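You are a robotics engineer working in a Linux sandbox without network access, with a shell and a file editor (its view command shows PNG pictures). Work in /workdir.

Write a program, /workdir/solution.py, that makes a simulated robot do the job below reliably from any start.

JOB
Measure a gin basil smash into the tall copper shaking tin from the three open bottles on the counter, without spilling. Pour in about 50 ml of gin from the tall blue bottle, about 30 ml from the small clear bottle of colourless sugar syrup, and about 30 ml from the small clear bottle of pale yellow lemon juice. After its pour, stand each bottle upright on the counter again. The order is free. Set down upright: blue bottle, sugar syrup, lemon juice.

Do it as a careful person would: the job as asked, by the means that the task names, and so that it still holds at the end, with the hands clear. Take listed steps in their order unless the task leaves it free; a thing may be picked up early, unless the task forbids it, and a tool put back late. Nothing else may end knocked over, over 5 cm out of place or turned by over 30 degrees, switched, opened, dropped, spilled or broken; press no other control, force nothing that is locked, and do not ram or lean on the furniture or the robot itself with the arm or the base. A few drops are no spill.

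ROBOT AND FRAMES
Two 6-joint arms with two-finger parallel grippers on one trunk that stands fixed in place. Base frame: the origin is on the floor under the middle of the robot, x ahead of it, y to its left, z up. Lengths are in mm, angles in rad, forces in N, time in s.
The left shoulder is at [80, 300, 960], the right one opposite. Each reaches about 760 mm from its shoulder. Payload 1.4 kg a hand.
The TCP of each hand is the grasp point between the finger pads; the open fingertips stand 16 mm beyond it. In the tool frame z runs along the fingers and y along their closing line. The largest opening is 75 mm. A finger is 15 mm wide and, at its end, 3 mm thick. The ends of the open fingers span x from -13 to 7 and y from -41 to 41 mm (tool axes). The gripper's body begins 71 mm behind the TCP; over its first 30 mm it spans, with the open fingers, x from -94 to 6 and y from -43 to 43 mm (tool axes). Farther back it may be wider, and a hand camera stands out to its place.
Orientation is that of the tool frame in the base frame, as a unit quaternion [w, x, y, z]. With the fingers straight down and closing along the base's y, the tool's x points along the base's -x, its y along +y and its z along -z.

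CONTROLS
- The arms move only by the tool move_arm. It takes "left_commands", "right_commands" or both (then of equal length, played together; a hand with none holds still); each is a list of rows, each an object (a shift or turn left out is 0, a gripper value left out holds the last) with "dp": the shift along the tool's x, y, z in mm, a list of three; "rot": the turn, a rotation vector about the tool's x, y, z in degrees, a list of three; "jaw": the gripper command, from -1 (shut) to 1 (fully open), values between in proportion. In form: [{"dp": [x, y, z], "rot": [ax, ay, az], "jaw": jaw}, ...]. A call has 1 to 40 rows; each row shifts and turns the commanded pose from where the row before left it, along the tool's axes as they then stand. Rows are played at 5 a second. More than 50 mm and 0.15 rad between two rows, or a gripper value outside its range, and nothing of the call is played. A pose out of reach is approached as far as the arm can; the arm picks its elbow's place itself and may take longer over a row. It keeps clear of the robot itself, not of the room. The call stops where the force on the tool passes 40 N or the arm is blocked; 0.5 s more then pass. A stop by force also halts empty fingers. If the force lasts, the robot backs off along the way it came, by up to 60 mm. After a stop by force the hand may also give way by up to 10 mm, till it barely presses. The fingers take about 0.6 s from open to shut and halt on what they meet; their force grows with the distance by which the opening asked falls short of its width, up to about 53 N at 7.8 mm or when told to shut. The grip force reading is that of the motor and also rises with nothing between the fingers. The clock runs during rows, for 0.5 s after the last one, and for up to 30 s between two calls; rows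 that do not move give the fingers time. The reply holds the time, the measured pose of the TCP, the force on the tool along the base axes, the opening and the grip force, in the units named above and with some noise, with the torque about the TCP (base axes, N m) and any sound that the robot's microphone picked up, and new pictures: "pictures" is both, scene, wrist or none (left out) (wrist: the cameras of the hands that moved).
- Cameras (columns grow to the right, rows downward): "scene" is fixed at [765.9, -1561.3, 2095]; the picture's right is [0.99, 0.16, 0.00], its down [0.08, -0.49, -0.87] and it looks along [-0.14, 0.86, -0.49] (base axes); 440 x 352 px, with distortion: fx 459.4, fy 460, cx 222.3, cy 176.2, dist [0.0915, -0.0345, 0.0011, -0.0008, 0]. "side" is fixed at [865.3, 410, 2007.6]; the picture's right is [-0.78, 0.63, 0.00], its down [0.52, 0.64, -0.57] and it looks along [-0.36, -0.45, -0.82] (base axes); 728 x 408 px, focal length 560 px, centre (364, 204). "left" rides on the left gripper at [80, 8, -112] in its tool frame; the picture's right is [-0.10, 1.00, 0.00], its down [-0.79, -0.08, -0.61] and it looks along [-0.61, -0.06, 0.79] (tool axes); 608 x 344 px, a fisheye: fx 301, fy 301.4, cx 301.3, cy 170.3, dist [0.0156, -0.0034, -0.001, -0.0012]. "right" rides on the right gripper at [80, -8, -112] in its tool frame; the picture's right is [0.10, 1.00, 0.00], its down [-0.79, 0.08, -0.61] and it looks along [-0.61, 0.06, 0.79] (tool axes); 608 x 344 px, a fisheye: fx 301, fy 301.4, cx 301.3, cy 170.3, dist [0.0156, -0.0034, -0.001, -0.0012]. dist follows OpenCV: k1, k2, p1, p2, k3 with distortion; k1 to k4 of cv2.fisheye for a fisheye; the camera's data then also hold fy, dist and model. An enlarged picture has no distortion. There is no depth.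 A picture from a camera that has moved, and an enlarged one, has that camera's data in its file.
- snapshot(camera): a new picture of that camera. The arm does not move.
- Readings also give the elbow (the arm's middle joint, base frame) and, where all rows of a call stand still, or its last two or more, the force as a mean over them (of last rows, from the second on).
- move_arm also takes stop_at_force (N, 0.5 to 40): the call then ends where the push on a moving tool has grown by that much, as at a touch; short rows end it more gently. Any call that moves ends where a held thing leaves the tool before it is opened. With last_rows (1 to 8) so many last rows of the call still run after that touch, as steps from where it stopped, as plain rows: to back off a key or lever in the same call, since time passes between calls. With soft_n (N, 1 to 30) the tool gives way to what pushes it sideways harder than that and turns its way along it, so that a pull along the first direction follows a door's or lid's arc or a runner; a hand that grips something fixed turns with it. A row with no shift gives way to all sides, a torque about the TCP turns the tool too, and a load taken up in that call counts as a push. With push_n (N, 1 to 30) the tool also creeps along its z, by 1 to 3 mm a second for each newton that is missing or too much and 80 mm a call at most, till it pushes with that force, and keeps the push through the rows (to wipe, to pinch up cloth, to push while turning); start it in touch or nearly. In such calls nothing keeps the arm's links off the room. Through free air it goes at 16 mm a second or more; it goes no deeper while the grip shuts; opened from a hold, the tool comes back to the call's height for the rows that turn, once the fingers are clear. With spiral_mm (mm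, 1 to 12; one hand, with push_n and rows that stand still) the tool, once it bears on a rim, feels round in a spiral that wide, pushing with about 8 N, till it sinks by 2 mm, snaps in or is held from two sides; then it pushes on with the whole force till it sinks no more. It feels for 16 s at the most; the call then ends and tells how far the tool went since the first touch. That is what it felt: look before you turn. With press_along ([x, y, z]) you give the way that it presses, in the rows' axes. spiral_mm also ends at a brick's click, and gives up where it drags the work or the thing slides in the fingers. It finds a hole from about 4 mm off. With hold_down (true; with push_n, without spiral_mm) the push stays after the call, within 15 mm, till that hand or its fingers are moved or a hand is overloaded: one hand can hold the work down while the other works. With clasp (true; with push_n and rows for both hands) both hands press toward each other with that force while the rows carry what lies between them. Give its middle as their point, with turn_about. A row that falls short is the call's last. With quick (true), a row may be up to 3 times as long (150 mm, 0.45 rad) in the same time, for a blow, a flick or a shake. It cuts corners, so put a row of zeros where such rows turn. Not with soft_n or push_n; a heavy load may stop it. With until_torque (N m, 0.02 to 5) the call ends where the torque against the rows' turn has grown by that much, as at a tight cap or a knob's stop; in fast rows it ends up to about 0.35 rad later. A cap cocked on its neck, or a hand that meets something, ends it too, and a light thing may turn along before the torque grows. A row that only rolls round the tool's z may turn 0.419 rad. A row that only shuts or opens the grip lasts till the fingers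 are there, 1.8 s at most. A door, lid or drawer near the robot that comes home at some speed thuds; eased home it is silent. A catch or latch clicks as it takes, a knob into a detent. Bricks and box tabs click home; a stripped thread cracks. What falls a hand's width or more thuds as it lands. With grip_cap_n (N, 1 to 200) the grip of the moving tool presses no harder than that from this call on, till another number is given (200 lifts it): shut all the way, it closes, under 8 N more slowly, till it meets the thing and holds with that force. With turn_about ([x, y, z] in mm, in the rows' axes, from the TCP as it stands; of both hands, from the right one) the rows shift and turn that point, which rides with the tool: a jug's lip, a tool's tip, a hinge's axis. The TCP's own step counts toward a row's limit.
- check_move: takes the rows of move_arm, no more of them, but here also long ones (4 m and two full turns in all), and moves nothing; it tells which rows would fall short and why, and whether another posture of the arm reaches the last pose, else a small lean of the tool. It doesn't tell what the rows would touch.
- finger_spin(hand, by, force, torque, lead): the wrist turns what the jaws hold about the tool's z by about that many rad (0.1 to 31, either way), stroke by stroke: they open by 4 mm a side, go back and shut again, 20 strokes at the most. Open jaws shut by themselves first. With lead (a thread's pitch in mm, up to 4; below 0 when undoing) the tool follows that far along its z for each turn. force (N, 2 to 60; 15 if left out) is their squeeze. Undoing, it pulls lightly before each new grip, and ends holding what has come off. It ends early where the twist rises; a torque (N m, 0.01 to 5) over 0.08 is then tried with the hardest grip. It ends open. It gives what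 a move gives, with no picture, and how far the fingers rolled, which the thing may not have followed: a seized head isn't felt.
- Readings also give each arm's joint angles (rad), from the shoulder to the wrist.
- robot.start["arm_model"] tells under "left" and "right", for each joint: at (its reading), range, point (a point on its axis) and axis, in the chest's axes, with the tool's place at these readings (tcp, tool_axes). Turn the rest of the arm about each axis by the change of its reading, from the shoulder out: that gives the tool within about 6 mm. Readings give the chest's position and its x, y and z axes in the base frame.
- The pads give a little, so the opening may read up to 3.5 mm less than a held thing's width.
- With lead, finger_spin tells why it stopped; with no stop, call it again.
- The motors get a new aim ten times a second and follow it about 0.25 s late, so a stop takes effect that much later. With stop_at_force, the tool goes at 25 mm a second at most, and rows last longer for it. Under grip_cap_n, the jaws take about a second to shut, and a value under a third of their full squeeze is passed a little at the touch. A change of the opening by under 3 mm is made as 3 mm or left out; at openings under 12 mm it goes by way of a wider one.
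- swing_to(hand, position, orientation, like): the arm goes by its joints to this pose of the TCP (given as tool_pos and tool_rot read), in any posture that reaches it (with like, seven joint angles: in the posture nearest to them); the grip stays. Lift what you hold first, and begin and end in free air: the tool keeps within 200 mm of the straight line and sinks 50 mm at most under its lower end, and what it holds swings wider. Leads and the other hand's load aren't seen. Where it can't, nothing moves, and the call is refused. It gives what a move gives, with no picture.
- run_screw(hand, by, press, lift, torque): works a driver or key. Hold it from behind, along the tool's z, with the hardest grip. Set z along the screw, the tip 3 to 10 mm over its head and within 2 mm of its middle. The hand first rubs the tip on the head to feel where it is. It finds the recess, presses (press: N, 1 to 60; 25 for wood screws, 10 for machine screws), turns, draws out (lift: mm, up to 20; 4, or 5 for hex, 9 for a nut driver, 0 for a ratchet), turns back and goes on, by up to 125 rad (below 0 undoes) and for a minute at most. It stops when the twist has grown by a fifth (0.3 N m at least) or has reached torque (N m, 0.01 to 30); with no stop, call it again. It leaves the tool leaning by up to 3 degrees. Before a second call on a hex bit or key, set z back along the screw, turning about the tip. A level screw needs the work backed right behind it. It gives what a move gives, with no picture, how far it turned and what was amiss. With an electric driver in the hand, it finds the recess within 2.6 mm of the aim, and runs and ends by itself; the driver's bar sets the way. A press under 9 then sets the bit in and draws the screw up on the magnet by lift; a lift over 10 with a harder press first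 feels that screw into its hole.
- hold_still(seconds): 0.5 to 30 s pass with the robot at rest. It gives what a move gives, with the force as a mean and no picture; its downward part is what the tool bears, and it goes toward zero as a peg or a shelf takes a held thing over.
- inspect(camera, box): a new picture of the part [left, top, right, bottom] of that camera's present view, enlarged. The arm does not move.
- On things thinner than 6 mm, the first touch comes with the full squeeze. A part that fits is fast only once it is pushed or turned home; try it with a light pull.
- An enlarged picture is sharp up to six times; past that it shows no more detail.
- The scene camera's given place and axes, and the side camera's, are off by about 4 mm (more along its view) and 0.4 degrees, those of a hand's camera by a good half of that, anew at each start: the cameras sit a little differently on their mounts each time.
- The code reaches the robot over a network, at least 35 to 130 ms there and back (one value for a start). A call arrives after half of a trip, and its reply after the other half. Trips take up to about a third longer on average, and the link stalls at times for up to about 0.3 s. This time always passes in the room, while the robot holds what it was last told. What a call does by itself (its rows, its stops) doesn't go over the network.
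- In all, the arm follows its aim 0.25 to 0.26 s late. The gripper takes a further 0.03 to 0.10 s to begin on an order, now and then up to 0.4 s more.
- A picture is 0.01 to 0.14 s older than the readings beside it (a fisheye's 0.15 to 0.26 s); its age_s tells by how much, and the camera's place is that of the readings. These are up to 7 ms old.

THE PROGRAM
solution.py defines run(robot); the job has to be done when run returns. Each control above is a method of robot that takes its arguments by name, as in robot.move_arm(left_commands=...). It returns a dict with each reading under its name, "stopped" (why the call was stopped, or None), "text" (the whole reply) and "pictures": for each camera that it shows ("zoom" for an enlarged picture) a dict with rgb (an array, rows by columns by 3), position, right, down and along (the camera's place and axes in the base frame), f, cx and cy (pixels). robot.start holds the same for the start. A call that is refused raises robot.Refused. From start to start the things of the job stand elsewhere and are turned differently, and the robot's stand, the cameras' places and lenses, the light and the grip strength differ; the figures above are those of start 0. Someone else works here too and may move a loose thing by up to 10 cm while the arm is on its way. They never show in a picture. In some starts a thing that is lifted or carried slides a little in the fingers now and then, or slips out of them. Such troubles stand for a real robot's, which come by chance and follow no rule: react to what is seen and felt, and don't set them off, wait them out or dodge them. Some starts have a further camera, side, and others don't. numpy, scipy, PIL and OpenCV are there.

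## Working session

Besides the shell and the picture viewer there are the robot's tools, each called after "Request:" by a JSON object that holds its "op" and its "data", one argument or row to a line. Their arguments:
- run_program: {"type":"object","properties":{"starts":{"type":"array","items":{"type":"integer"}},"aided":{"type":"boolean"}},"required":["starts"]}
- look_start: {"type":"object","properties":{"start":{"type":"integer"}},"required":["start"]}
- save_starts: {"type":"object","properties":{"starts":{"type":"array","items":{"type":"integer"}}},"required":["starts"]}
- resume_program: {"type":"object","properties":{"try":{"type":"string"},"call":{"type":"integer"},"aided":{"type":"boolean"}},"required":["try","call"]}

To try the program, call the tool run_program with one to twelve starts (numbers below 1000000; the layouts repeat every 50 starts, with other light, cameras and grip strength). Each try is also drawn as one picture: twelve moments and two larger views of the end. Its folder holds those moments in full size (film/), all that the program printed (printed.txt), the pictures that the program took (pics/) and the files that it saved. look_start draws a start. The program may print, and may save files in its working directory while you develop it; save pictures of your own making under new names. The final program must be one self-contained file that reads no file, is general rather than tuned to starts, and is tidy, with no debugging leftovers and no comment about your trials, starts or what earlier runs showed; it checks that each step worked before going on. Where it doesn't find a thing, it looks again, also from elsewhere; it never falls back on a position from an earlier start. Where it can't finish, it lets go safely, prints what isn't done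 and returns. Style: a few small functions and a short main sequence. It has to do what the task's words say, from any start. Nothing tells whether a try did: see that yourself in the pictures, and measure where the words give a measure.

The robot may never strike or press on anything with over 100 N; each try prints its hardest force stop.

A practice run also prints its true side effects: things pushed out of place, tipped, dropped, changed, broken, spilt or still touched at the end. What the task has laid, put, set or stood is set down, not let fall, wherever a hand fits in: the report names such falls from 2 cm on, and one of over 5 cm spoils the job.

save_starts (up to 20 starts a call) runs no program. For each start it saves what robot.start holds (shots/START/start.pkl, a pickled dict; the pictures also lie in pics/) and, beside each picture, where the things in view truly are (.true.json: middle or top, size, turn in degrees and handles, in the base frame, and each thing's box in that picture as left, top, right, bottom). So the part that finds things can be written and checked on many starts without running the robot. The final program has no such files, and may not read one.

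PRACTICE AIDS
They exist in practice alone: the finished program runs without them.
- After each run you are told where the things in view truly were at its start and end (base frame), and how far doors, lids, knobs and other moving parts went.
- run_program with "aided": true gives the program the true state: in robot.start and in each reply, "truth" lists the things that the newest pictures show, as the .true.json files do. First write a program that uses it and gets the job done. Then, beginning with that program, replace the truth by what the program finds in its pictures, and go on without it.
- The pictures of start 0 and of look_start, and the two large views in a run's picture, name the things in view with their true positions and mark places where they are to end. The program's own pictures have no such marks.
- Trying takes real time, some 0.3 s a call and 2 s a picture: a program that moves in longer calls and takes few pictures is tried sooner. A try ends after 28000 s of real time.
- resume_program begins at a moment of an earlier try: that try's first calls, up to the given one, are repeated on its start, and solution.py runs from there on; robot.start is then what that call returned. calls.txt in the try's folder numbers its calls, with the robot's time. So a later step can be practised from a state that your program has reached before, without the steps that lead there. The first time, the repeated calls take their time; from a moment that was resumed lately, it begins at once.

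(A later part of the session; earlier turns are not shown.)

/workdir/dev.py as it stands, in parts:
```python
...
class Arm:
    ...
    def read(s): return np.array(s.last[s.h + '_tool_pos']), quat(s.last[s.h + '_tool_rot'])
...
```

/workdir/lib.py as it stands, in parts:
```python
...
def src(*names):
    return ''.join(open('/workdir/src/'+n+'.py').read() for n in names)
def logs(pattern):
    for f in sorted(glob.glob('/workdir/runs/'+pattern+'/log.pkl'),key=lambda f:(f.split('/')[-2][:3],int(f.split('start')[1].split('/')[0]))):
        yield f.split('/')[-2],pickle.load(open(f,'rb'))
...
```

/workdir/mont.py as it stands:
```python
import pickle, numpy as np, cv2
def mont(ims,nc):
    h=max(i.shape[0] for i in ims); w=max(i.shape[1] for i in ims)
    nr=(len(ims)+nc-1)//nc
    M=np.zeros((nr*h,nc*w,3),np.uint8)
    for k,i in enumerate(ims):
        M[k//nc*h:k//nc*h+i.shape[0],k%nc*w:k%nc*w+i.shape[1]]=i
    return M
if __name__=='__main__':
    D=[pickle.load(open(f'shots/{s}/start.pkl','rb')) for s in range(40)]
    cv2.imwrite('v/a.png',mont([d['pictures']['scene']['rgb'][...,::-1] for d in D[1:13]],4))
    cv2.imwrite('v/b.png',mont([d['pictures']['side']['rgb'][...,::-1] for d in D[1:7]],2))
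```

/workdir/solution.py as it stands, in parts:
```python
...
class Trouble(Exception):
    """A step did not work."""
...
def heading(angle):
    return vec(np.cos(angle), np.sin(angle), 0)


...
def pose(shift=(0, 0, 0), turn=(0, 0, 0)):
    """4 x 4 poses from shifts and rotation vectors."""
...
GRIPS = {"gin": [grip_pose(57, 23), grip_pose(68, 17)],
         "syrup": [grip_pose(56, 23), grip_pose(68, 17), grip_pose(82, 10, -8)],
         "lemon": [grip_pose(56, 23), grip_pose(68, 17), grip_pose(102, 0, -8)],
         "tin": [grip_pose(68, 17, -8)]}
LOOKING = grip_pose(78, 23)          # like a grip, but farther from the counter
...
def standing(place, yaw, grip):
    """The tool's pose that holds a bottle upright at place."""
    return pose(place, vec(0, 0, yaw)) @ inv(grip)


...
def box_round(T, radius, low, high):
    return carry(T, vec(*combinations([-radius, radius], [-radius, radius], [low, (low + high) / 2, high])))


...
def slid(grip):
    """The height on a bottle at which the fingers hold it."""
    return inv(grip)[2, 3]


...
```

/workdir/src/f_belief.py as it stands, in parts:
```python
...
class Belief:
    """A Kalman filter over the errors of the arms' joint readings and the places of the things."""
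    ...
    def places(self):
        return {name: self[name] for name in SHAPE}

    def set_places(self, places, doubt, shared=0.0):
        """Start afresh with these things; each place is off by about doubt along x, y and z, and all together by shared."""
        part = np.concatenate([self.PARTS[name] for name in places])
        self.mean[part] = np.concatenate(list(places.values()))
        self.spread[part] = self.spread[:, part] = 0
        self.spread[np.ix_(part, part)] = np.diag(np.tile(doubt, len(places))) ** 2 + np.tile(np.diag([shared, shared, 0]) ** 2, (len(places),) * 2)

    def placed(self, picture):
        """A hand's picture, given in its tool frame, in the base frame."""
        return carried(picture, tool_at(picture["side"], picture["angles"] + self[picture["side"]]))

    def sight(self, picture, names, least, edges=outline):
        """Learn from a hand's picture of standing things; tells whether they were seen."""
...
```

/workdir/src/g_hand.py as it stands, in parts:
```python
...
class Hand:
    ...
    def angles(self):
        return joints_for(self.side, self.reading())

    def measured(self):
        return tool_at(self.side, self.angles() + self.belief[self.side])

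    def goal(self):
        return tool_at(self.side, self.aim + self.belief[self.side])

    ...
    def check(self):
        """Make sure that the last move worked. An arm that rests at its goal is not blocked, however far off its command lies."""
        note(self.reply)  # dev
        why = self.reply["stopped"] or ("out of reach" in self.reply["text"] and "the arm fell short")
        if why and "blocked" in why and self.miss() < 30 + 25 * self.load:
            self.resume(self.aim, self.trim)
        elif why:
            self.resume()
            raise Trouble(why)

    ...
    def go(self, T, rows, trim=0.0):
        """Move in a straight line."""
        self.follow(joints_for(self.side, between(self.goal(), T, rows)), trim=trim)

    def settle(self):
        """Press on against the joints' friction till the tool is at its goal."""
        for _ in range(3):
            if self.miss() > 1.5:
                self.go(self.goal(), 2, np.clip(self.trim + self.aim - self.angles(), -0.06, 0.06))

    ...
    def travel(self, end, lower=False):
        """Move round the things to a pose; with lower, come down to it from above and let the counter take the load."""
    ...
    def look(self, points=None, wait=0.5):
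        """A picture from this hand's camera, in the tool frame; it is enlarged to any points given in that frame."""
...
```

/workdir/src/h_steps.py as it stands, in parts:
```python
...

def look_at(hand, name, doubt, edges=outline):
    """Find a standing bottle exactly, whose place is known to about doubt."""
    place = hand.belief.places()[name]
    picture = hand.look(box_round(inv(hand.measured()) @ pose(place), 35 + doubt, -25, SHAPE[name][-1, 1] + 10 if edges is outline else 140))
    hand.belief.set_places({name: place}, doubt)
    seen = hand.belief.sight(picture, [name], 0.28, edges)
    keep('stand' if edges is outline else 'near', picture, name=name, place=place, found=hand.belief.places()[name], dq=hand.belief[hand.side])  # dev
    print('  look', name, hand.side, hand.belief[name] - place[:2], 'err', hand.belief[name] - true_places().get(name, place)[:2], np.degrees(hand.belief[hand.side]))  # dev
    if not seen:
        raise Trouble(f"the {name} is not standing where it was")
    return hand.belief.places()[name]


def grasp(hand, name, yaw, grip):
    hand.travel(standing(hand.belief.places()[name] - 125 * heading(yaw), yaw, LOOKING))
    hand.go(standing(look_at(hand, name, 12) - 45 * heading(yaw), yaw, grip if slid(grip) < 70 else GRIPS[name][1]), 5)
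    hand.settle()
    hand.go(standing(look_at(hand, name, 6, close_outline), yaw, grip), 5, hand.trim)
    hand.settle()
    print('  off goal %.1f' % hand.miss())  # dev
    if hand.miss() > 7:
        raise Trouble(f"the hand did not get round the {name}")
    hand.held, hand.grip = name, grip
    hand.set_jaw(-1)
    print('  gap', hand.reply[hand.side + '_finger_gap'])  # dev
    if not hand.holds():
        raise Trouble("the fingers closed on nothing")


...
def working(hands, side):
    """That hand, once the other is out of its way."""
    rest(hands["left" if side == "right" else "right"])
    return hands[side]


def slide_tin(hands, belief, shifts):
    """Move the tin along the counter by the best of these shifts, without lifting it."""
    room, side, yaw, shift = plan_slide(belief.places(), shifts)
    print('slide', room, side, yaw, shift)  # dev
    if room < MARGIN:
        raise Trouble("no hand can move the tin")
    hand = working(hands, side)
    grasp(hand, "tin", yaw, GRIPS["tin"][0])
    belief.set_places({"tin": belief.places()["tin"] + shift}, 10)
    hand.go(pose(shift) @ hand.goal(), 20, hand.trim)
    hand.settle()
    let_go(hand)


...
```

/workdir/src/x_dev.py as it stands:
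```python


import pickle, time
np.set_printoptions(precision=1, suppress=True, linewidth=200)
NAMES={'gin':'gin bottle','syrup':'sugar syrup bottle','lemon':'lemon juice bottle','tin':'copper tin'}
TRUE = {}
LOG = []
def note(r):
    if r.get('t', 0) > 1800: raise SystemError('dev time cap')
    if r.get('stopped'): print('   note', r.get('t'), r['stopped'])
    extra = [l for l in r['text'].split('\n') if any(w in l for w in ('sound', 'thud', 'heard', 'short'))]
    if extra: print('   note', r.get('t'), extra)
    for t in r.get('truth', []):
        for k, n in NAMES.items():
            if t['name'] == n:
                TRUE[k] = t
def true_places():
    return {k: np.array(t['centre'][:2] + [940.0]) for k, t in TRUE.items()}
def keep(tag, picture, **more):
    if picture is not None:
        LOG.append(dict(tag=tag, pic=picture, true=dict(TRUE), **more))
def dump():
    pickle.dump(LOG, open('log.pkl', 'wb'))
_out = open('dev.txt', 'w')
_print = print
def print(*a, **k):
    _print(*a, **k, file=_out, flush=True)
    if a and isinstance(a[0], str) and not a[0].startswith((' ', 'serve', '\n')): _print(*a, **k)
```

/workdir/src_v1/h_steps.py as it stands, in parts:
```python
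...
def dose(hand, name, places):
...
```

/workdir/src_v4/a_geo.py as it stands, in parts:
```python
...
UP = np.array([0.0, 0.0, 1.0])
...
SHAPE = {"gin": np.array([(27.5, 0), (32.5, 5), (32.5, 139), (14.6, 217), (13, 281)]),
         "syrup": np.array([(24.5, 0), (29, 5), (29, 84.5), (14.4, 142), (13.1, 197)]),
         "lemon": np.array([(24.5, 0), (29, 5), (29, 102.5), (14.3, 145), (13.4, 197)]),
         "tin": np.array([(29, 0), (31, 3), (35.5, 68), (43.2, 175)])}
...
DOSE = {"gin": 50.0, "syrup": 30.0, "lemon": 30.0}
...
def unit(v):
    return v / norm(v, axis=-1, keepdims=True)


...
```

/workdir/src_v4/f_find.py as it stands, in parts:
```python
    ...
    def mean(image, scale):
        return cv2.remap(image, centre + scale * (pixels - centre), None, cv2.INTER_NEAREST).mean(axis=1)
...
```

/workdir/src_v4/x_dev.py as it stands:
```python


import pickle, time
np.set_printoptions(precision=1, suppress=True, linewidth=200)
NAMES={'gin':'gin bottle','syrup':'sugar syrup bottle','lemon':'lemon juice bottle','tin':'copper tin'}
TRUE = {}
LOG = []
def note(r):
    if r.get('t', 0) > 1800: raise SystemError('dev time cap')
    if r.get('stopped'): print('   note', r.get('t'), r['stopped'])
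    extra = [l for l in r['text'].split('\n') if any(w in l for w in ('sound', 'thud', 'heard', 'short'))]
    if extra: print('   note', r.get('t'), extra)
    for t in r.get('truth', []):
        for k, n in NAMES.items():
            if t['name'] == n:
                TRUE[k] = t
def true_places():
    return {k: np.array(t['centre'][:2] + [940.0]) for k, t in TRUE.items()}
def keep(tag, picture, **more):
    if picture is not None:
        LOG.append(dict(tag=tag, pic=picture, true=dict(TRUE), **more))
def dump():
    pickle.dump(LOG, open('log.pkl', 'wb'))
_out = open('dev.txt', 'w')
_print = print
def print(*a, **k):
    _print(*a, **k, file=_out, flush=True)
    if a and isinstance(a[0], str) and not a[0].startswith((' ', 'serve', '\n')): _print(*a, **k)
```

```bash
cat /tmp/bash_jobs.1000/31098ec7fd58/stdout | tail -n +16; cd /workdir; python - <<'E'
import pickle,numpy as np
np.set_printoptions(precision=2,suppress=True,linewidth=200)
for f in ('close_outline_0','close_outline_4','both_4'):
    rows=pickle.load(open(f't42_{f}.pkl','rb'))
    for nm in ('gin','syrup','lemon'):
        R=np.array([r[4] for r in rows if r[1]==nm]); print(f,nm,len(R),'med',np.median(R,0)[:6],'sd',R.std(0)[:3],'mad',1.5*np.median(np.abs(R-np.median(R,0)),0)[:6])
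E
sed -n 134,150p runs/051_start60/dev.txt
```

```text
([12, 12, 4], [6, 6, 2], [8, 8, 3], 0, 'close_outline') 138 
 rms [2.67 1.6  1.75 8.26 2.08 3.39 0.47 1.79 0.48 1.51 3.14] 
 p95 [ 5.55  3.09  4.14 13.35  3.15  7.63  0.57  3.44  0.58  2.53  7.34] 
 max [ 9.69  7.36  6.84 60.56 14.58 12.83  0.61  4.25  0.61  3.65 12.39] min [0.35 0.35]
    047_start38 syrup right -0.01 [ -4.63  -3.32   6.17 -31.47   3.18 -10.21   0.51   4.15   0.41   3.06   8.76]
    047_start53 syrup right 0.15 [-1.81  0.14 -2.85 -7.05  3.45  1.98  0.35  2.23  0.41  1.65  2.56]
    050_start0 lemon left -0.55 [ -0.46   0.8   -1.01 -10.86  -3.1   -8.83   0.41   1.29   0.43   1.27  -4.  ]
    050_start50 lemon left -0.64 [ -6.7   -2.18   0.23 -15.85  -0.69  -3.87   0.42   3.11   0.46   2.03  -4.58]
    051_start60 gin left 0.07 [-4.12 -0.66  4.79 36.73 -4.05  3.8   0.5   2.38  0.47  2.26  5.11]
    051_start60 gin right 0.39 [ 2.93  0.35  0.41 -3.92 -2.64  2.55  0.44  0.81  0.44  0.6  -0.12]
    051_start60 syrup right 0.57 [ -1.12   1.66   5.53 -60.56 -14.58  -9.06   0.45   3.91   0.53   3.65   8.46]
    051_start61 syrup right 0.4 [  5.52  -3.17   5.11 -36.95   1.89 -12.83   0.5    4.25   0.49   3.22  11.8 ]
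    051_start61 syrup right 0.8 [-9.58 -0.8   0.6  -1.24 -1.04 -0.06  0.42  2.52  0.45  1.92 -1.55]
    051_start63 syrup right 0.78 [  0.73  -2.66   6.84 -18.76  -1.05 -12.41   0.51   3.97   0.49   3.22  12.39]
    051_start68 syrup right 0.95 [ -9.69   2.58   0.97 -16.8   -3.1  -11.6    0.57   4.11   0.5    1.96   9.  ]
    051_start69 syrup right 0.62 [ 0.06 -1.9   1.63 -8.18  0.81  2.61  0.42  1.01  0.46  1.49  1.46]
([12, 12, 4], [6, 6, 2], [8, 8, 3], 0, 'both') 138 
 rms [2.45 1.65 1.52 6.17 1.96 3.16 0.47 1.7  0.48 1.41 2.83] 
 p95 [4.72 2.98 3.2  5.13 3.27 6.42 0.53 3.17 0.58 2.25 5.8 ] 
 max [15.38  7.55  6.11 42.71 11.   11.55  0.62  4.3   0.62  4.56 10.99] min [0.38 0.35]
    047_start38 syrup right -0.01 [ -3.8   -3.39   6.11 -31.42   3.44 -10.24   0.47   4.28   0.41   3.04   8.94]
    051_start60 gin left 0.07 [-4.88 -0.81  4.76 37.   -3.9   3.94  0.46  2.32  0.47  2.43  5.06]
    051_start60 gin right 0.39 [ 2.39  0.25  0.54 -3.85 -2.64  2.6   0.4   0.33  0.43  0.78 -0.1 ]
    051_start60 syrup right 0.57 [ 15.38   5.65   4.55 -42.71 -11.    -9.8    0.4    2.73   0.47   4.56   9.34]
    051_start68 syrup right 0.95 [ -7.92   2.66   0.97 -17.04  -2.97 -11.55   0.55   4.     0.5    1.6    8.93]
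    051_start69 syrup right 0.62 [ 0.55 -1.8   1.53 -8.29  0.97  2.59  0.42  1.06  0.46  1.28  1.55]
close_outline_0 gin 41 med [-0.81 -0.02  0.22  5.08 -0.58  0.06] sd [2.17 1.88 1.25] mad [2.03 1.06 0.46 3.17 1.68 2.69]
close_outline_0 syrup 53 med [-0.57  0.07  0.01 -0.48 -0.68 -0.83] sd [3.62 1.44 0.72] mad [2.01 1.31 0.35 1.13 1.58 2.13]
close_outline_0 lemon 44 med [-0.1   0.59 -0.09 -0.3  -0.4  -0.97] sd [1.65 1.17 1.03] mad [1.34 0.99 0.51 1.01 1.55 2.07]
close_outline_4 gin 41 med [-0.53  0.04  0.13  5.31 -0.65 -0.37] sd [2.37 1.94 1.82] mad [1.73 1.11 0.88 3.01 1.67 2.35]
close_outline_4 syrup 53 med [-0.81  0.22 -0.29 -0.34 -0.19 -1.63] sd [3.16 1.54 1.91] mad [1.9  1.33 0.88 1.67 1.56 2.74]
close_outline_4 lemon 44 med [-0.23  0.36 -0.07 -0.38 -0.34 -0.91] sd [1.93 1.2  1.23] mad [1.68 0.98 0.89 1.08 1.44 2.44]
both_4 gin 41 med [-0.59  0.09  0.34  5.31 -0.71 -0.51] sd [1.89 1.95 1.77] mad [1.5  1.05 0.99 3.18 1.61 2.74]
both_4 syrup 53 med [ 0.14  0.36 -0.23 -0.22 -0.34 -1.56] sd [3.27 1.64 1.43] mad [1.76 1.29 0.79 1.42 1.52 2.91]
both_4 lemon 44 med [-0.08  0.51 -0.11 -0.29 -0.31 -0.95] sd [1.34 1.2  1.23] mad [1.38 0.95 0.87 0.97 1.61 2.42]
  look lemon left [-6.4 -1.6] err [ 6.9 -8.6] [-0.3 -2.4  2.9 -5.   2.6  2.9]
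serve syrup right 19 56 t 407.2 yaw 0.66
   sight right ['syrup'] 0.65 |x| 1.6
  look syrup right [-5.4 -1.3] err [  5.4 -12.5] [-1.6 -1.   0.6 -1.9 -1.6 -0.1]
   sight right ['syrup'] 0.47 |x| 1.0
  look syrup right [-0.4 -1.4] err [  5.  -13.8] [-1.5 -0.9  0.5 -1.9 -1.6 -0.1]
  off goal 1.3
  gap 56.9
    gain 55.7 at 74
  lifted syrup False [  0.2   2.1 130.4] 32.6 [ 5.8  4.9 19.8] [940.0, 1137.0]
   down 120.79164638775046 135.88929985198092 32.2
serve syrup right 19 56 t 635.4 yaw 0.57
   sight right ['syrup'] 0.66 |x| 2.6
  look syrup right [-19.3 -13.8] err [  6.7 -10.6] [-1.4 -0.8  0.3 -1.8 -1.5 -0. ]
   sight right ['syrup'] 0.48 |x| 1.1
  look syrup right [-1.1 -1.3] err [  5.7 -12. ] [-1.4 -0.7  0.3 -1.8 -1.5 -0.1]
  off goal 1.3
```

```bash
cd /workdir; cp src_v4/f_belief.py src/f_belief.py; cat > t44.py <<'E'
# scores of the stand-off look when the bottle is elsewhere
from lib import *
import re,multiprocessing as mp,copy
cv2.setNumThreads(1)
code=src('a_geo','b_plan','d_cam','e_fit','f_belief'); code='\n'.join(l for l in code.split('\n') if not(l.endswith('# dev') and 'print' in l)); exec(code)
def one(f):
    L=pickle.load(open(f,'rb')); n=f.split('/')[-2]; b=Belief(); out=[]; rng=np.random.default_rng(len(L)); e=L[0]
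    b.set_places({m:np.r_[e['true'][m]['centre'][:2],940] for m in SHAPE},4,12)
    for p in e['pictures']: b.sight(p,list(SHAPE),.18)
    done=set()
    for i,e in enumerate(L[:-1]):
        if e['tag']=='stand' and L[i+1]['tag']=='near' and e['name'] not in done:
            name=e['name']; done.add(name); side=e['pic']['side']; b.mean[b.PARTS[side]]=e['dq']
            true=L[i+1]['found']; d=unit((true-b.placed(e['pic'])['position'])*[1,1,0]); l=np.cross(UP,d); s=rng.choice([-1,1])
            for tag,sh in (('none',0*d),('lat40',40*s*l),('lat80',-80*s*l),('far40',-40*d),('far80',-80*d),('near40',40*d),('diag',50*(s*l-d))):
                c=copy.deepcopy(b); c.set_places({name:true+sh},12)
                c.sight(e['pic'],[name],0,close_outline if name=='gin' else outline)
                out.append((n,name,tag,*c.last,norm(c.places()[name]-true),norm(c.places()[name]-true-sh)))
    return out
if __name__=='__main__':
    F=sum([sorted(glob.glob('/workdir/runs/'+p+'/log.pkl')) for p in sys.argv[1:]],[])
    with mp.Pool() as p: rows=sum(p.map(one,F,1),[])
    pickle.dump(rows,open('t44.pkl','wb')); np.set_printoptions(precision=2)
    for nm in DOSE:
        for tag in ('none','lat40','lat80','far40','far80','near40','diag'):
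            R=np.array([r[3:] for r in rows if r[1]==nm and r[2]==tag]); ok=R[:,2]<12
            print(nm,tag,'right',ok.sum(),np.sort(R[ok,0])[:3],'wrong',(~ok).sum(),[tuple(x.round(2)) for x in R[~ok][np.argsort(-R[~ok,0])][:5,[0,2,3]]])
E
export OMP_NUM_THREADS=1 OPENBLAS_NUM_THREADS=1; time python t44.py '051*' '050*' | sed 's/np.float64//g'
```

```text
gin none right 15 [0.44 0.45 0.45] wrong 1 [((0.47), (25.12), (25.12))]
gin lat40 right 15 [0.44 0.45 0.46] wrong 1 [((0.44), (17.88), (41.65))]
gin lat80 right 0 [] wrong 16 [((0.37), (71.28), (25.08)), ((0.33), (64.54), (16.72)), ((0.33), (72.66), (20.63)), ((0.32), (67.05), (13.63)), ((0.32), (68.44), (13.21))]
gin far40 right 15 [0.44 0.47 0.47] wrong 1 [((0.49), (32.84), (9.04))]
gin far80 right 0 [] wrong 16 [((0.49), (42.67), (37.49)), ((0.44), (47.42), (33.29)), ((0.4), (36.33), (43.91)), ((0.39), (69.83), (12.76)), ((0.36), (44.77), (35.68))]
gin near40 right 14 [0.39 0.44 0.44] wrong 2 [((0.47), (12.27), (27.73)), ((0.44), (12.24), (28.05))]
gin diag right 0 [] wrong 16 [((0.46), (21.81), (51.17)), ((0.45), (23.26), (50.93)), ((0.42), (47.02), (43.3)), ((0.42), (22.25), (51.3)), ((0.4), (22.97), (49.34))]
syrup none right 16 [0.49 0.51 0.51] wrong 0 []
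syrup lat40 right 16 [0.47 0.51 0.51] wrong 0 []
syrup lat80 right 0 [] wrong 16 [((0.32), (61.73), (27.23)), ((0.3), (68.02), (30.55)), ((0.29), (62.03), (18.0)), ((0.29), (96.09), (24.0)), ((0.27), (92.78), (13.91))]
syrup far40 right 16 [0.46 0.51 0.51] wrong 0 []
syrup far80 right 0 [] wrong 16 [((0.39), (28.61), (51.51)), ((0.34), (35.92), (44.09)), ((0.32), (44.82), (35.76)), ((0.32), (33.33), (46.73)), ((0.31), (61.22), (19.77))]
syrup near40 right 15 [0.49 0.51 0.52] wrong 1 [((0.38), (27.55), (12.48))]
syrup diag right 0 [] wrong 16 [((0.57), (12.12), (59.3)), ((0.34), (31.93), (41.73)), ((0.33), (33.54), (43.17)), ((0.31), (30.31), (43.48)), ((0.31), (32.5), (41.03))]
lemon none right 16 [0.45 0.46 0.47] wrong 0 []
lemon lat40 right 16 [0.44 0.46 0.47] wrong 0 []
lemon lat80 right 0 [] wrong 16 [((0.31), (98.16), (31.25)), ((0.27), (76.79), (3.25)), ((0.25), (47.24), (32.76)), ((0.23), (61.68), (21.72)), ((0.23), (91.48), (21.56))]
lemon far40 right 16 [0.45 0.45 0.47] wrong 0 []
lemon far80 right 0 [] wrong 16 [((0.35), (35.69), (44.31)), ((0.32), (38.31), (42.07)), ((0.29), (37.01), (44.09)), ((0.29), (46.47), (35.58)), ((0.28), (41.89), (39.02))]
lemon near40 right 15 [0.47 0.47 0.48] wrong 1 [((0.44), (12.21), (27.8))]
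lemon diag right 0 [] wrong 16 [((0.36), (29.47), (44.35)), ((0.33), (35.94), (41.88)), ((0.3), (34.84), (40.0)), ((0.3), (34.24), (39.95)), ((0.29), (48.72), (31.79))]
real	5m22.762s
user	9m45.575s
sys	0m25.625s
```

```bash
cd /workdir; grep -n -A40 "note 465.1" runs/051_start65/dev.txt | grep -v "aligned\|find" | cut -c1-180; awk '$2>455 && $2<500' runs/051_start65/calls.txt; ls runs/051_start65/film; python - <<'E'
from lib import *
for n,L in logs('051_start65'):
    for e in L:
        if e['tag'] in('survey','stand') : print(e['tag'],e.get('name'),e['true']['syrup']['centre'],e['true']['syrup'].get('foot_top_z'))
E
```

```text
107:   note 465.1 stopped in row 5 (right hand): the held thing left the tool; the commanded pose is now the measured one
108-Trouble: stopped in row 5 (right hand): the held thing left the tool; the commanded pose is now the measured one
109- cpu 156.347049206
120-   sight left ['gin', 'tin', 'lemon', 'syrup'] 0.28 |x| 3.1
121-   sight left ['gin', 'tin', 'lemon', 'syrup'] 0.22 |x| 1.9
122-   sight right ['gin', 'tin', 'lemon', 'syrup'] 0.33 |x| 2.0
123-   sight right ['gin', 'tin', 'lemon', 'syrup'] 0.36 |x| 2.5
124-  errors {'gin': array([-0. , -4.6]), 'syrup': array([ 1.3, -2.4]), 'lemon': array([-2.5, -3.1]), 'tin': array([-1.4, -4.7])} [ 0.6 -1.1  0.7 -1.6  2.1 -3.5 -0.5  0.9 -1.2  1.6
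125-serve lemon right 19 56 t 497.8 yaw 1.20
126-   sight right ['lemon'] 0.51 |x| 1.2
127-  look lemon right [ 4.7 -3.1] err [ 2.2 -6.2] [-0.5  0.8 -1.2  1.7 -0.2 -2.2]
128-   sight right ['lemon'] 0.46 |x| 1.4
129-  look lemon right [-0.9  2.6] err [ 1.2 -3.6] [-0.6  0.8 -1.1  1.7 -0.2 -2.2]
130-  off goal 1.4
131-  gap 55.8
132-    gain 0.0 at 0    foot -0.03 8.3
133-  lifted lemon True [ 3.8 -0.8 58.2] 55.8 [ -0.4   0.3 -21.3] [973.0, 1174.0]
134-  lip [ -5.3  15.1 257. ] -90.0 tin err [-1.5 -4.8]
135-    gain 0.0 at 0    foot -0.07 8.5    foot -0.04 6.7
136-  level 52.6 score 3.13/0.99 seen 1 [ 2.7 -0.8 58.6] [ 0.1 -0.   0. ] [-1.6, 1.2]
137-    gain 0.0 at 0    foot -0.07 8.5    foot -0.03 6.8
138-  level 53.0 score 4.66/0.95 seen 1 [ 2.7 -0.9 58.6] [0.1 0.2 0. ] [-1.5, 1.5]
139-   tin 1.25 1.25
140-    gain 0.0 at 0    foot -0.05 7.5    foot -0.03 6.1
141-  level 49.8 score 2.77/1.03 seen 1 [ 2.9 -1.1 59. ] [0.2 1.4 0. ] [-2.3, 1.4]
142-    gain 0.0 at 0    foot -0.07 7.6    foot -0.04 5.8
143-  level 49.4 score 3.58/0.98 seen 1 [ 3.1 -1.  59.4] [0.2 1.7 0. ] [-2.6, 1.2]
144-  TIP lemon vol 97.1 over 3.71 offset 1.40 got 7.1
145-   tin 1.25 1.25
146-    gain 0.0 at 0    foot -0.07 7.1    foot -0.01 5.5
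147-  level 44.2 score 4.32/0.87 seen 1 [ 3.2 -1.2 58.9] [0.2 1.9 0. ] [-2.3, 1.3]
207 456.9 s move_arm
208 457.9 s move_arm
209 459.5 s move_arm
210 460.4 s swing_to
211 461.5 s hold_still
212 461.5 s inspect
213 465.1 s move_arm
214 465.9 s swing_to
215 466.7 s swing_to
216 467.5 s swing_to
217 469.3 s move_arm
218 470.8 s move_arm
219 472.2 s move_arm
220 474.9 s move_arm
221 476.6 s move_arm
222 479.6 s move_arm
223 480.7 s hold_still
224 480.8 s snapshot
225 483.4 s move_arm
226 484.4 s hold_still
227 484.5 s snapshot
228 486.3 s move_arm
229 488.1 s move_arm
230 491.0 s move_arm
231 492.2 s hold_still
232 492.3 s snapshot
233 494.9 s move_arm
234 495.9 s hold_still
235 496.0 s snapshot
236 497.8 s move_arm
237 497.9 s inspect
238 497.9 s inspect
00_0s.png
01_26s.png
02_95s.png
03_152s.png
04_190s.png
05_266s.png
06_332s.png
07_483s.png
08_628s.png
09_777s.png
10_1094s.png
11_1161s.png
survey None [459.0, -287.0, 1038.0] [940.0, 1137.0]
stand gin [459.0, -287.0, 1038.0] [940.0, 1137.0]
stand gin [459.0, -287.0, 1038.0] [940.0, 1137.0]
stand gin [459.0, -287.0, 1038.0] [940.0, 1137.0]
stand gin [459.0, -287.0, 1038.0] [940.0, 1137.0]
stand lemon [459.0, -287.0, 1038.0] [940.0, 1137.0]
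stand lemon [459.0, -287.0, 1038.0] [940.0, 1137.0]
stand syrup [459.0, -287.0, 1038.0] [940.0, 1137.0]
survey None [444.0, -264.0, 1038.0] [940.0, 1137.0]
stand lemon [444.0, -264.0, 1038.0] [940.0, 1137.0]
stand lemon [444.0, -264.0, 1038.0] [940.0, 1137.0]
stand syrup [444.0, -264.0, 1038.0] [940.0, 1137.0]
stand syrup [441.0, -263.0, 1038.0] [940.0, 1137.0]
stand syrup [441.0, -263.0, 1038.0] [940.0, 1137.0]
survey None [424.0, -256.0, 1038.0] [940.0, 1137.0]
stand syrup [424.0, -256.0, 1038.0] [940.0, 1137.0]
stand syrup [408.0, -248.0, 1038.0] [940.0, 1137.0]
stand syrup [404.0, -248.0, 1038.0] [940.0, 1137.0]
```

```bash
cd /workdir; python - <<'E'
import glob,numpy as np
S={}
for f in glob.glob('runs/04[5-9]*/dev.txt')+glob.glob('runs/05*/dev.txt'):
    L=open(f).read().split('\n')
    for i,l in enumerate(L):
        if l.startswith('   sight') and l.count("'")==2:
            k='put' if L[i-1].startswith(' put') else 'near' if L[i-1].startswith('  look') and (L[i-3].startswith(('serve','slide'))) else 'stand'
            S.setdefault((k,l.split("'")[1]),[]).append((float(l.split()[-3]),f.split('/')[1]))
for k in sorted(S): print(k,len(S[k]),sorted(S[k])[:5])
E
```

```text
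('near', 'gin') 58 [(0.31, '051_start60'), (0.42, '045_start33'), (0.44, '051_start60'), (0.49, '047_start54'), (0.49, '050_start24')]
('near', 'lemon') 65 [(0.36, '051_start64'), (0.37, '045_start28'), (0.38, '051_start66'), (0.39, '045_start34'), (0.39, '045_start35')]
('near', 'syrup') 71 [(0.32, '051_start65'), (0.35, '051_start65'), (0.35, '051_start66'), (0.37, '045_start24'), (0.37, '045_start31')]
('near', 'tin') 5 [(0.48, '050_start0'), (0.49, '050_start50'), (0.51, '050_start0'), (0.51, '050_start50'), (0.53, '050_start50')]
('put', 'gin') 57 [(0.35, '050_start50'), (0.37, '050_start24'), (0.4, '047_start52'), (0.41, '047_start39'), (0.41, '047_start53')]
('put', 'lemon') 62 [(0.31, '050_start50'), (0.41, '045_start33'), (0.44, '050_start0'), (0.44, '051_start59'), (0.47, '047_start55')]
('put', 'syrup') 66 [(0.3, '045_start24'), (0.38, '051_start65'), (0.38, '051_start68'), (0.38, '051_start68'), (0.4, '045_start31')]
('stand', 'gin') 58 [(0.4, '047_start36'), (0.4, '047_start38'), (0.4, '047_start39'), (0.4, '051_start60'), (0.4, '051_start60')]
('stand', 'lemon') 65 [(0.43, '047_start57'), (0.44, '051_start67'), (0.45, '045_start29'), (0.45, '047_start51'), (0.46, '047_start36')]
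('stand', 'syrup') 71 [(0.28, '045_start24'), (0.4, '050_start24'), (0.41, '051_start68'), (0.43, '045_start30'), (0.43, '047_start38')]
('stand', 'tin') 9 [(0.53, '049_start0'), (0.56, '049_start0'), (0.57, '049_start0'), (0.58, '050_start0'), (0.59, '048_start0')]
```

```bash
cd /workdir; python - <<'E'
def sub(f,a,b):
    s=open('/workdir/src/'+f).read(); assert s.count(a)==1,(f,a,s.count(a)); open('/workdir/src/'+f,'w').write(s.replace(a,b))
s=open('src/h_steps.py').read()
a=s.index('def look_at('); b=s.index('    hand.go(standing(look_at(hand, name, 6')
s=s[:a]+'''def look_at(hand, name, doubt, close=False):
    """Find a standing thing exactly, whose place is known to about doubt; of the dark gin bottle only the lower part serves."""
    place, lower = hand.belief.places()[name], close or name == "gin"
    picture = hand.look(box_round(inv(hand.measured()) @ pose(place), 35 + doubt, -25, 140 if lower else SHAPE[name][-1, 1] + 10))
    hand.belief.set_places({name: place}, doubt)
    seen = hand.belief.sight(picture, [name], 0.28 if close else 0.33, close_outline if lower else outline)
    keep('near' if close else 'stand', picture, name=name, place=place, found=hand.belief.places()[name], dq=hand.belief[hand.side])  # dev
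    print('  look', name, hand.side, hand.belief[name] - place[:2], 'err', hand.belief[name] - true_places().get(name, place)[:2], np.degrees(hand.belief[hand.side]))  # dev
    if not seen:
        raise Trouble(f"the {name} is not standing where it was")
    return hand.belief.places()[name]


def face(hand, name, yaw):
    """Bring the open hand in front of a thing, and look till it is where it is expected; gives its place."""
    for _ in range(4):
        expected = hand.belief.places()[name]
        hand.travel(standing(expected - 125 * heading(yaw), yaw, LOOKING))
        place = look_at(hand, name, 12)
        if norm(place - expected) < 15:
            return place
    raise Trouble(f"the {name} is not seen clearly")


def grasp(hand, name, yaw, grip):
    hand.go(standing(face(hand, name, yaw) - 45 * heading(yaw), yaw, grip if slid(grip) < 70 else GRIPS[name][1]), 5)
    hand.settle()
'''+s[b:]
s=s.replace("look_at(hand, name, 6, close_outline)","look_at(hand, name, 6, close=True)")
open('src/h_steps.py','w').write(s)
sub('g_hand.py','''        if why and "blocked" in why and''','''        if why: print('   miss', (self.measured() - self.goal())[:3, 3], self.load, np.degrees(self.angles() - self.aim), np.degrees(self.aim), self.reply[self.side + '_contact_force'])  # dev
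        if why and "blocked" in why and''')
# fake mover
sub('h_steps.py','''    hand = working(hands, side)
    grasp(hand, name, yaw, grip)
''','''    hand = working(hands, side)
    fake(belief, name, dose, yaw)  # dev
    grasp(hand, name, yaw, grip)
''')
open('src/x_dev.py','a').write('''FAKE = True
def fake(belief, name, dose, yaw):
    if FAKE and dose.grips == 1:
        rng = np.random.default_rng(int(belief[name][0] * 100))
        shift = rng.uniform(30, 100) * heading(yaw + rng.uniform(1.2, 2 * np.pi - 1.2))
        print('FAKE', name, shift[:2])
        belief.mean[belief.PARTS[name]] += shift[:2]
''')
E
sh dev.sh; python -c "import solution"; sed -n '/^def look_at(/,/^def lift/p' solution.py | grep -v "# dev"
```

```text
def look_at(hand, name, doubt, close=False):
    """Find a standing thing exactly, whose place is known to about doubt; of the dark gin bottle only the lower part serves."""
    place, lower = hand.belief.places()[name], close or name == "gin"
    picture = hand.look(box_round(inv(hand.measured()) @ pose(place), 35 + doubt, -25, 140 if lower else SHAPE[name][-1, 1] + 10))
    hand.belief.set_places({name: place}, doubt)
    seen = hand.belief.sight(picture, [name], 0.28 if close else 0.33, close_outline if lower else outline)
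    if not seen:
        raise Trouble(f"the {name} is not standing where it was")
    return hand.belief.places()[name]


def face(hand, name, yaw):
    """Bring the open hand in front of a thing, and look till it is where it is expected; gives its place."""
    for _ in range(4):
        expected = hand.belief.places()[name]
        hand.travel(standing(expected - 125 * heading(yaw), yaw, LOOKING))
        place = look_at(hand, name, 12)
        if norm(place - expected) < 15:
            return place
    raise Trouble(f"the {name} is not seen clearly")


def grasp(hand, name, yaw, grip):
    hand.go(standing(face(hand, name, yaw) - 45 * heading(yaw), yaw, grip if slid(grip) < 70 else GRIPS[name][1]), 5)
    hand.settle()
    hand.go(standing(look_at(hand, name, 6, close=True), yaw, grip), 5, hand.trim)
    hand.settle()
    if hand.miss() > 7:
        raise Trouble(f"the hand did not get round the {name}")
    hand.held, hand.grip = name, grip
    hand.set_jaw(-1)
    if not hand.holds():
        raise Trouble("the fingers closed on nothing")


def lift(hand):
```

Request:
{"op": "run_program", "data": {
  "starts": [70,71,72,73],
  "aided": true
}}

```text
start 70: the program ran to its end; ended at 661 s after 315 calls; force stops 0; side effects: none; picture: runs/052_start70/film.png
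truly, at the start (base frame, mm): gin bottle middle [475.0, -93.0, 1080.0], turned -37.0 degrees; copper tin middle [608.0, -116.0, 1028.0], turned -61.0 degrees; mixing counter top [740.0, -500.0, 940.0], turned -90.0 degrees; sugar syrup bottle middle [547.0, -259.0, 1038.0], turned 124.0 degrees; lemon juice bottle middle [690.0, 173.0, 1038.0], turned 40.0 degrees; lemon juicer middle [740.0, 380.0, 973.0], turned -90.0 degrees
truly, at the end (base frame, mm): gin bottle middle [472.0, -90.0, 1080.0], turned -40.0 degrees; copper tin middle [608.0, -116.0, 1028.0], turned -61.0 degrees; mixing counter top [740.0, -500.0, 940.0], turned -90.0 degrees; sugar syrup bottle middle [551.0, -257.0, 1038.0], turned 121.0 degrees; lemon juice bottle middle [690.0, 172.0, 1038.0], turned 40.0 degrees; double rocks glass middle [700.0, -410.0, 1014.0], turned -90.0 degrees
FAKE gin [-60.7 -42.7]
FAKE syrup [-87.8 -15.9]
Trouble: the syrup is not standing where it was
FAKE lemon [  6.7 -46.2]
gin: 50 of 50 ml poured 
syrup: 28 of 30 ml poured 
lemon: 29 of 30 ml poured

start 71: the program ran to its end; ended at 931 s after 450 calls; force stops 0; side effects: none; picture: runs/052_start71/film.png
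truly, at the start (base frame, mm): gin bottle middle [366.0, 187.0, 1080.0], turned -5.0 degrees; copper tin middle [672.0, 140.0, 1028.0], turned -158.0 degrees; mixing counter top [690.0, -350.0, 940.0], turned -90.0 degrees; sugar syrup bottle middle [611.0, -46.0, 1038.0], turned -150.0 degrees; lemon juice bottle middle [471.0, 236.0, 1038.0], turned -139.0 degrees; spring strainer middle [450.0, -702.0, 950.0], turned -90.0 degrees; shaker tin middle [675.0, -425.0, 1050.0], turned -90.0 degrees
truly, at the end (base frame, mm): gin bottle middle [436.0, -90.0, 1080.0], turned -39.0 degrees; copper tin middle [672.0, 140.0, 1028.0], turned -158.0 degrees; mixing counter top [690.0, -350.0, 940.0], turned -90.0 degrees; sugar syrup bottle middle [446.0, 56.0, 1038.0], turned 162.0 degrees; lemon juice bottle middle [467.0, 233.0, 1038.0], turned 161.0 degrees; double rocks glass middle [650.0, -260.0, 1014.0], turned -90.0 degrees; spring strainer middle [450.0, -702.0, 950.0], turned -90.0 degrees; shaker tin middle [675.0, -425.0, 1050.0], turned -90.0 degrees; small shaker tin middle [675.0, -425.0, 1183.0], turned -90.0 degrees; drip grate top [668.0, -335.0, 962.0], turned -90.0 degrees
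FAKE gin [ 9.5 93.6]
Trouble: the gin is not standing where it was
FAKE lemon [-65.6 -68.1]
Trouble: the lemon is not standing where it was
FAKE syrup [-43.8  55.4]
gin: 53 of 50 ml poured 
syrup: 29 of 30 ml poured 
lemon: 32 of 30 ml poured

start 72: the program ran to its end; ended at 821 s after 398 calls; force stops 0; side effects: none; picture: runs/052_start72/film.png
truly, at the start (base frame, mm): gin bottle middle [476.0, -60.0, 1080.0], turned -168.0 degrees; copper tin middle [664.0, 1.0, 1028.0], turned -45.0 degrees; sugar syrup bottle middle [578.0, -117.0, 1038.0], turned -111.0 degrees; lemon juice bottle middle [501.0, 178.0, 1038.0], turned -6.0 degrees; spring strainer middle [500.0, -802.0, 950.0], turned -90.0 degrees
truly, at the end (base frame, mm): gin bottle middle [524.0, -12.0, 1080.0], turned -154.0 degrees; copper tin middle [664.0, 1.0, 1028.0], turned -45.0 degrees; sugar syrup bottle middle [573.0, -118.0, 1038.0], turned -116.0 degrees; lemon juice bottle middle [499.0, 177.0, 1038.0], turned -4.0 degrees; double rocks glass middle [700.0, -360.0, 1014.0], turned -90.0 degrees
FAKE gin [-46.3  84.4]
Trouble: the gin is not standing where it was
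FAKE syrup [-18. -52.]
FAKE lemon [-36.   60.9]
Trouble: the lemon is not standing where it was
gin: 49 of 50 ml poured 
syrup: 30 of 30 ml poured 
lemon: 28 of 30 ml poured

start 73: the program ran to its end; ended at 838 s after 388 calls; force stops 0; side effects: none; picture: runs/052_start73/film.png
truly, at the start (base frame, mm): gin bottle middle [487.0, 4.0, 1080.0], turned -120.0 degrees; copper tin middle [632.0, -84.0, 1028.0], turned -6.0 degrees; mixing counter top [740.0, -500.0, 940.0], turned -90.0 degrees; sugar syrup bottle middle [641.0, -173.0, 1038.0], turned 176.0 degrees; lemon juice bottle middle [691.0, 198.0, 1038.0], turned 117.0 degrees; lemon juicer middle [740.0, 380.0, 973.0], turned -90.0 degrees
truly, at the end (base frame, mm): gin bottle middle [513.0, 52.0, 1080.0], turned -165.0 degrees; copper tin middle [632.0, -84.0, 1028.0], turned -6.0 degrees; mixing counter top [740.0, -500.0, 940.0], turned -90.0 degrees; sugar syrup bottle middle [527.0, -327.0, 1038.0], turned 101.0 degrees; lemon juice bottle middle [689.0, 195.0, 1038.0], turned 116.0 degrees; double rocks glass middle [700.0, -410.0, 1014.0], turned -90.0 degrees
FAKE gin [18.7 38.8]
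FAKE syrup [-16.6 -30.7]
FAKE lemon [-42.7 -42.4]
Trouble: the lemon is not standing where it was
gin: 48 of 50 ml poured 
syrup: 29 of 30 ml poured 
lemon: 30 of 30 ml poured
```

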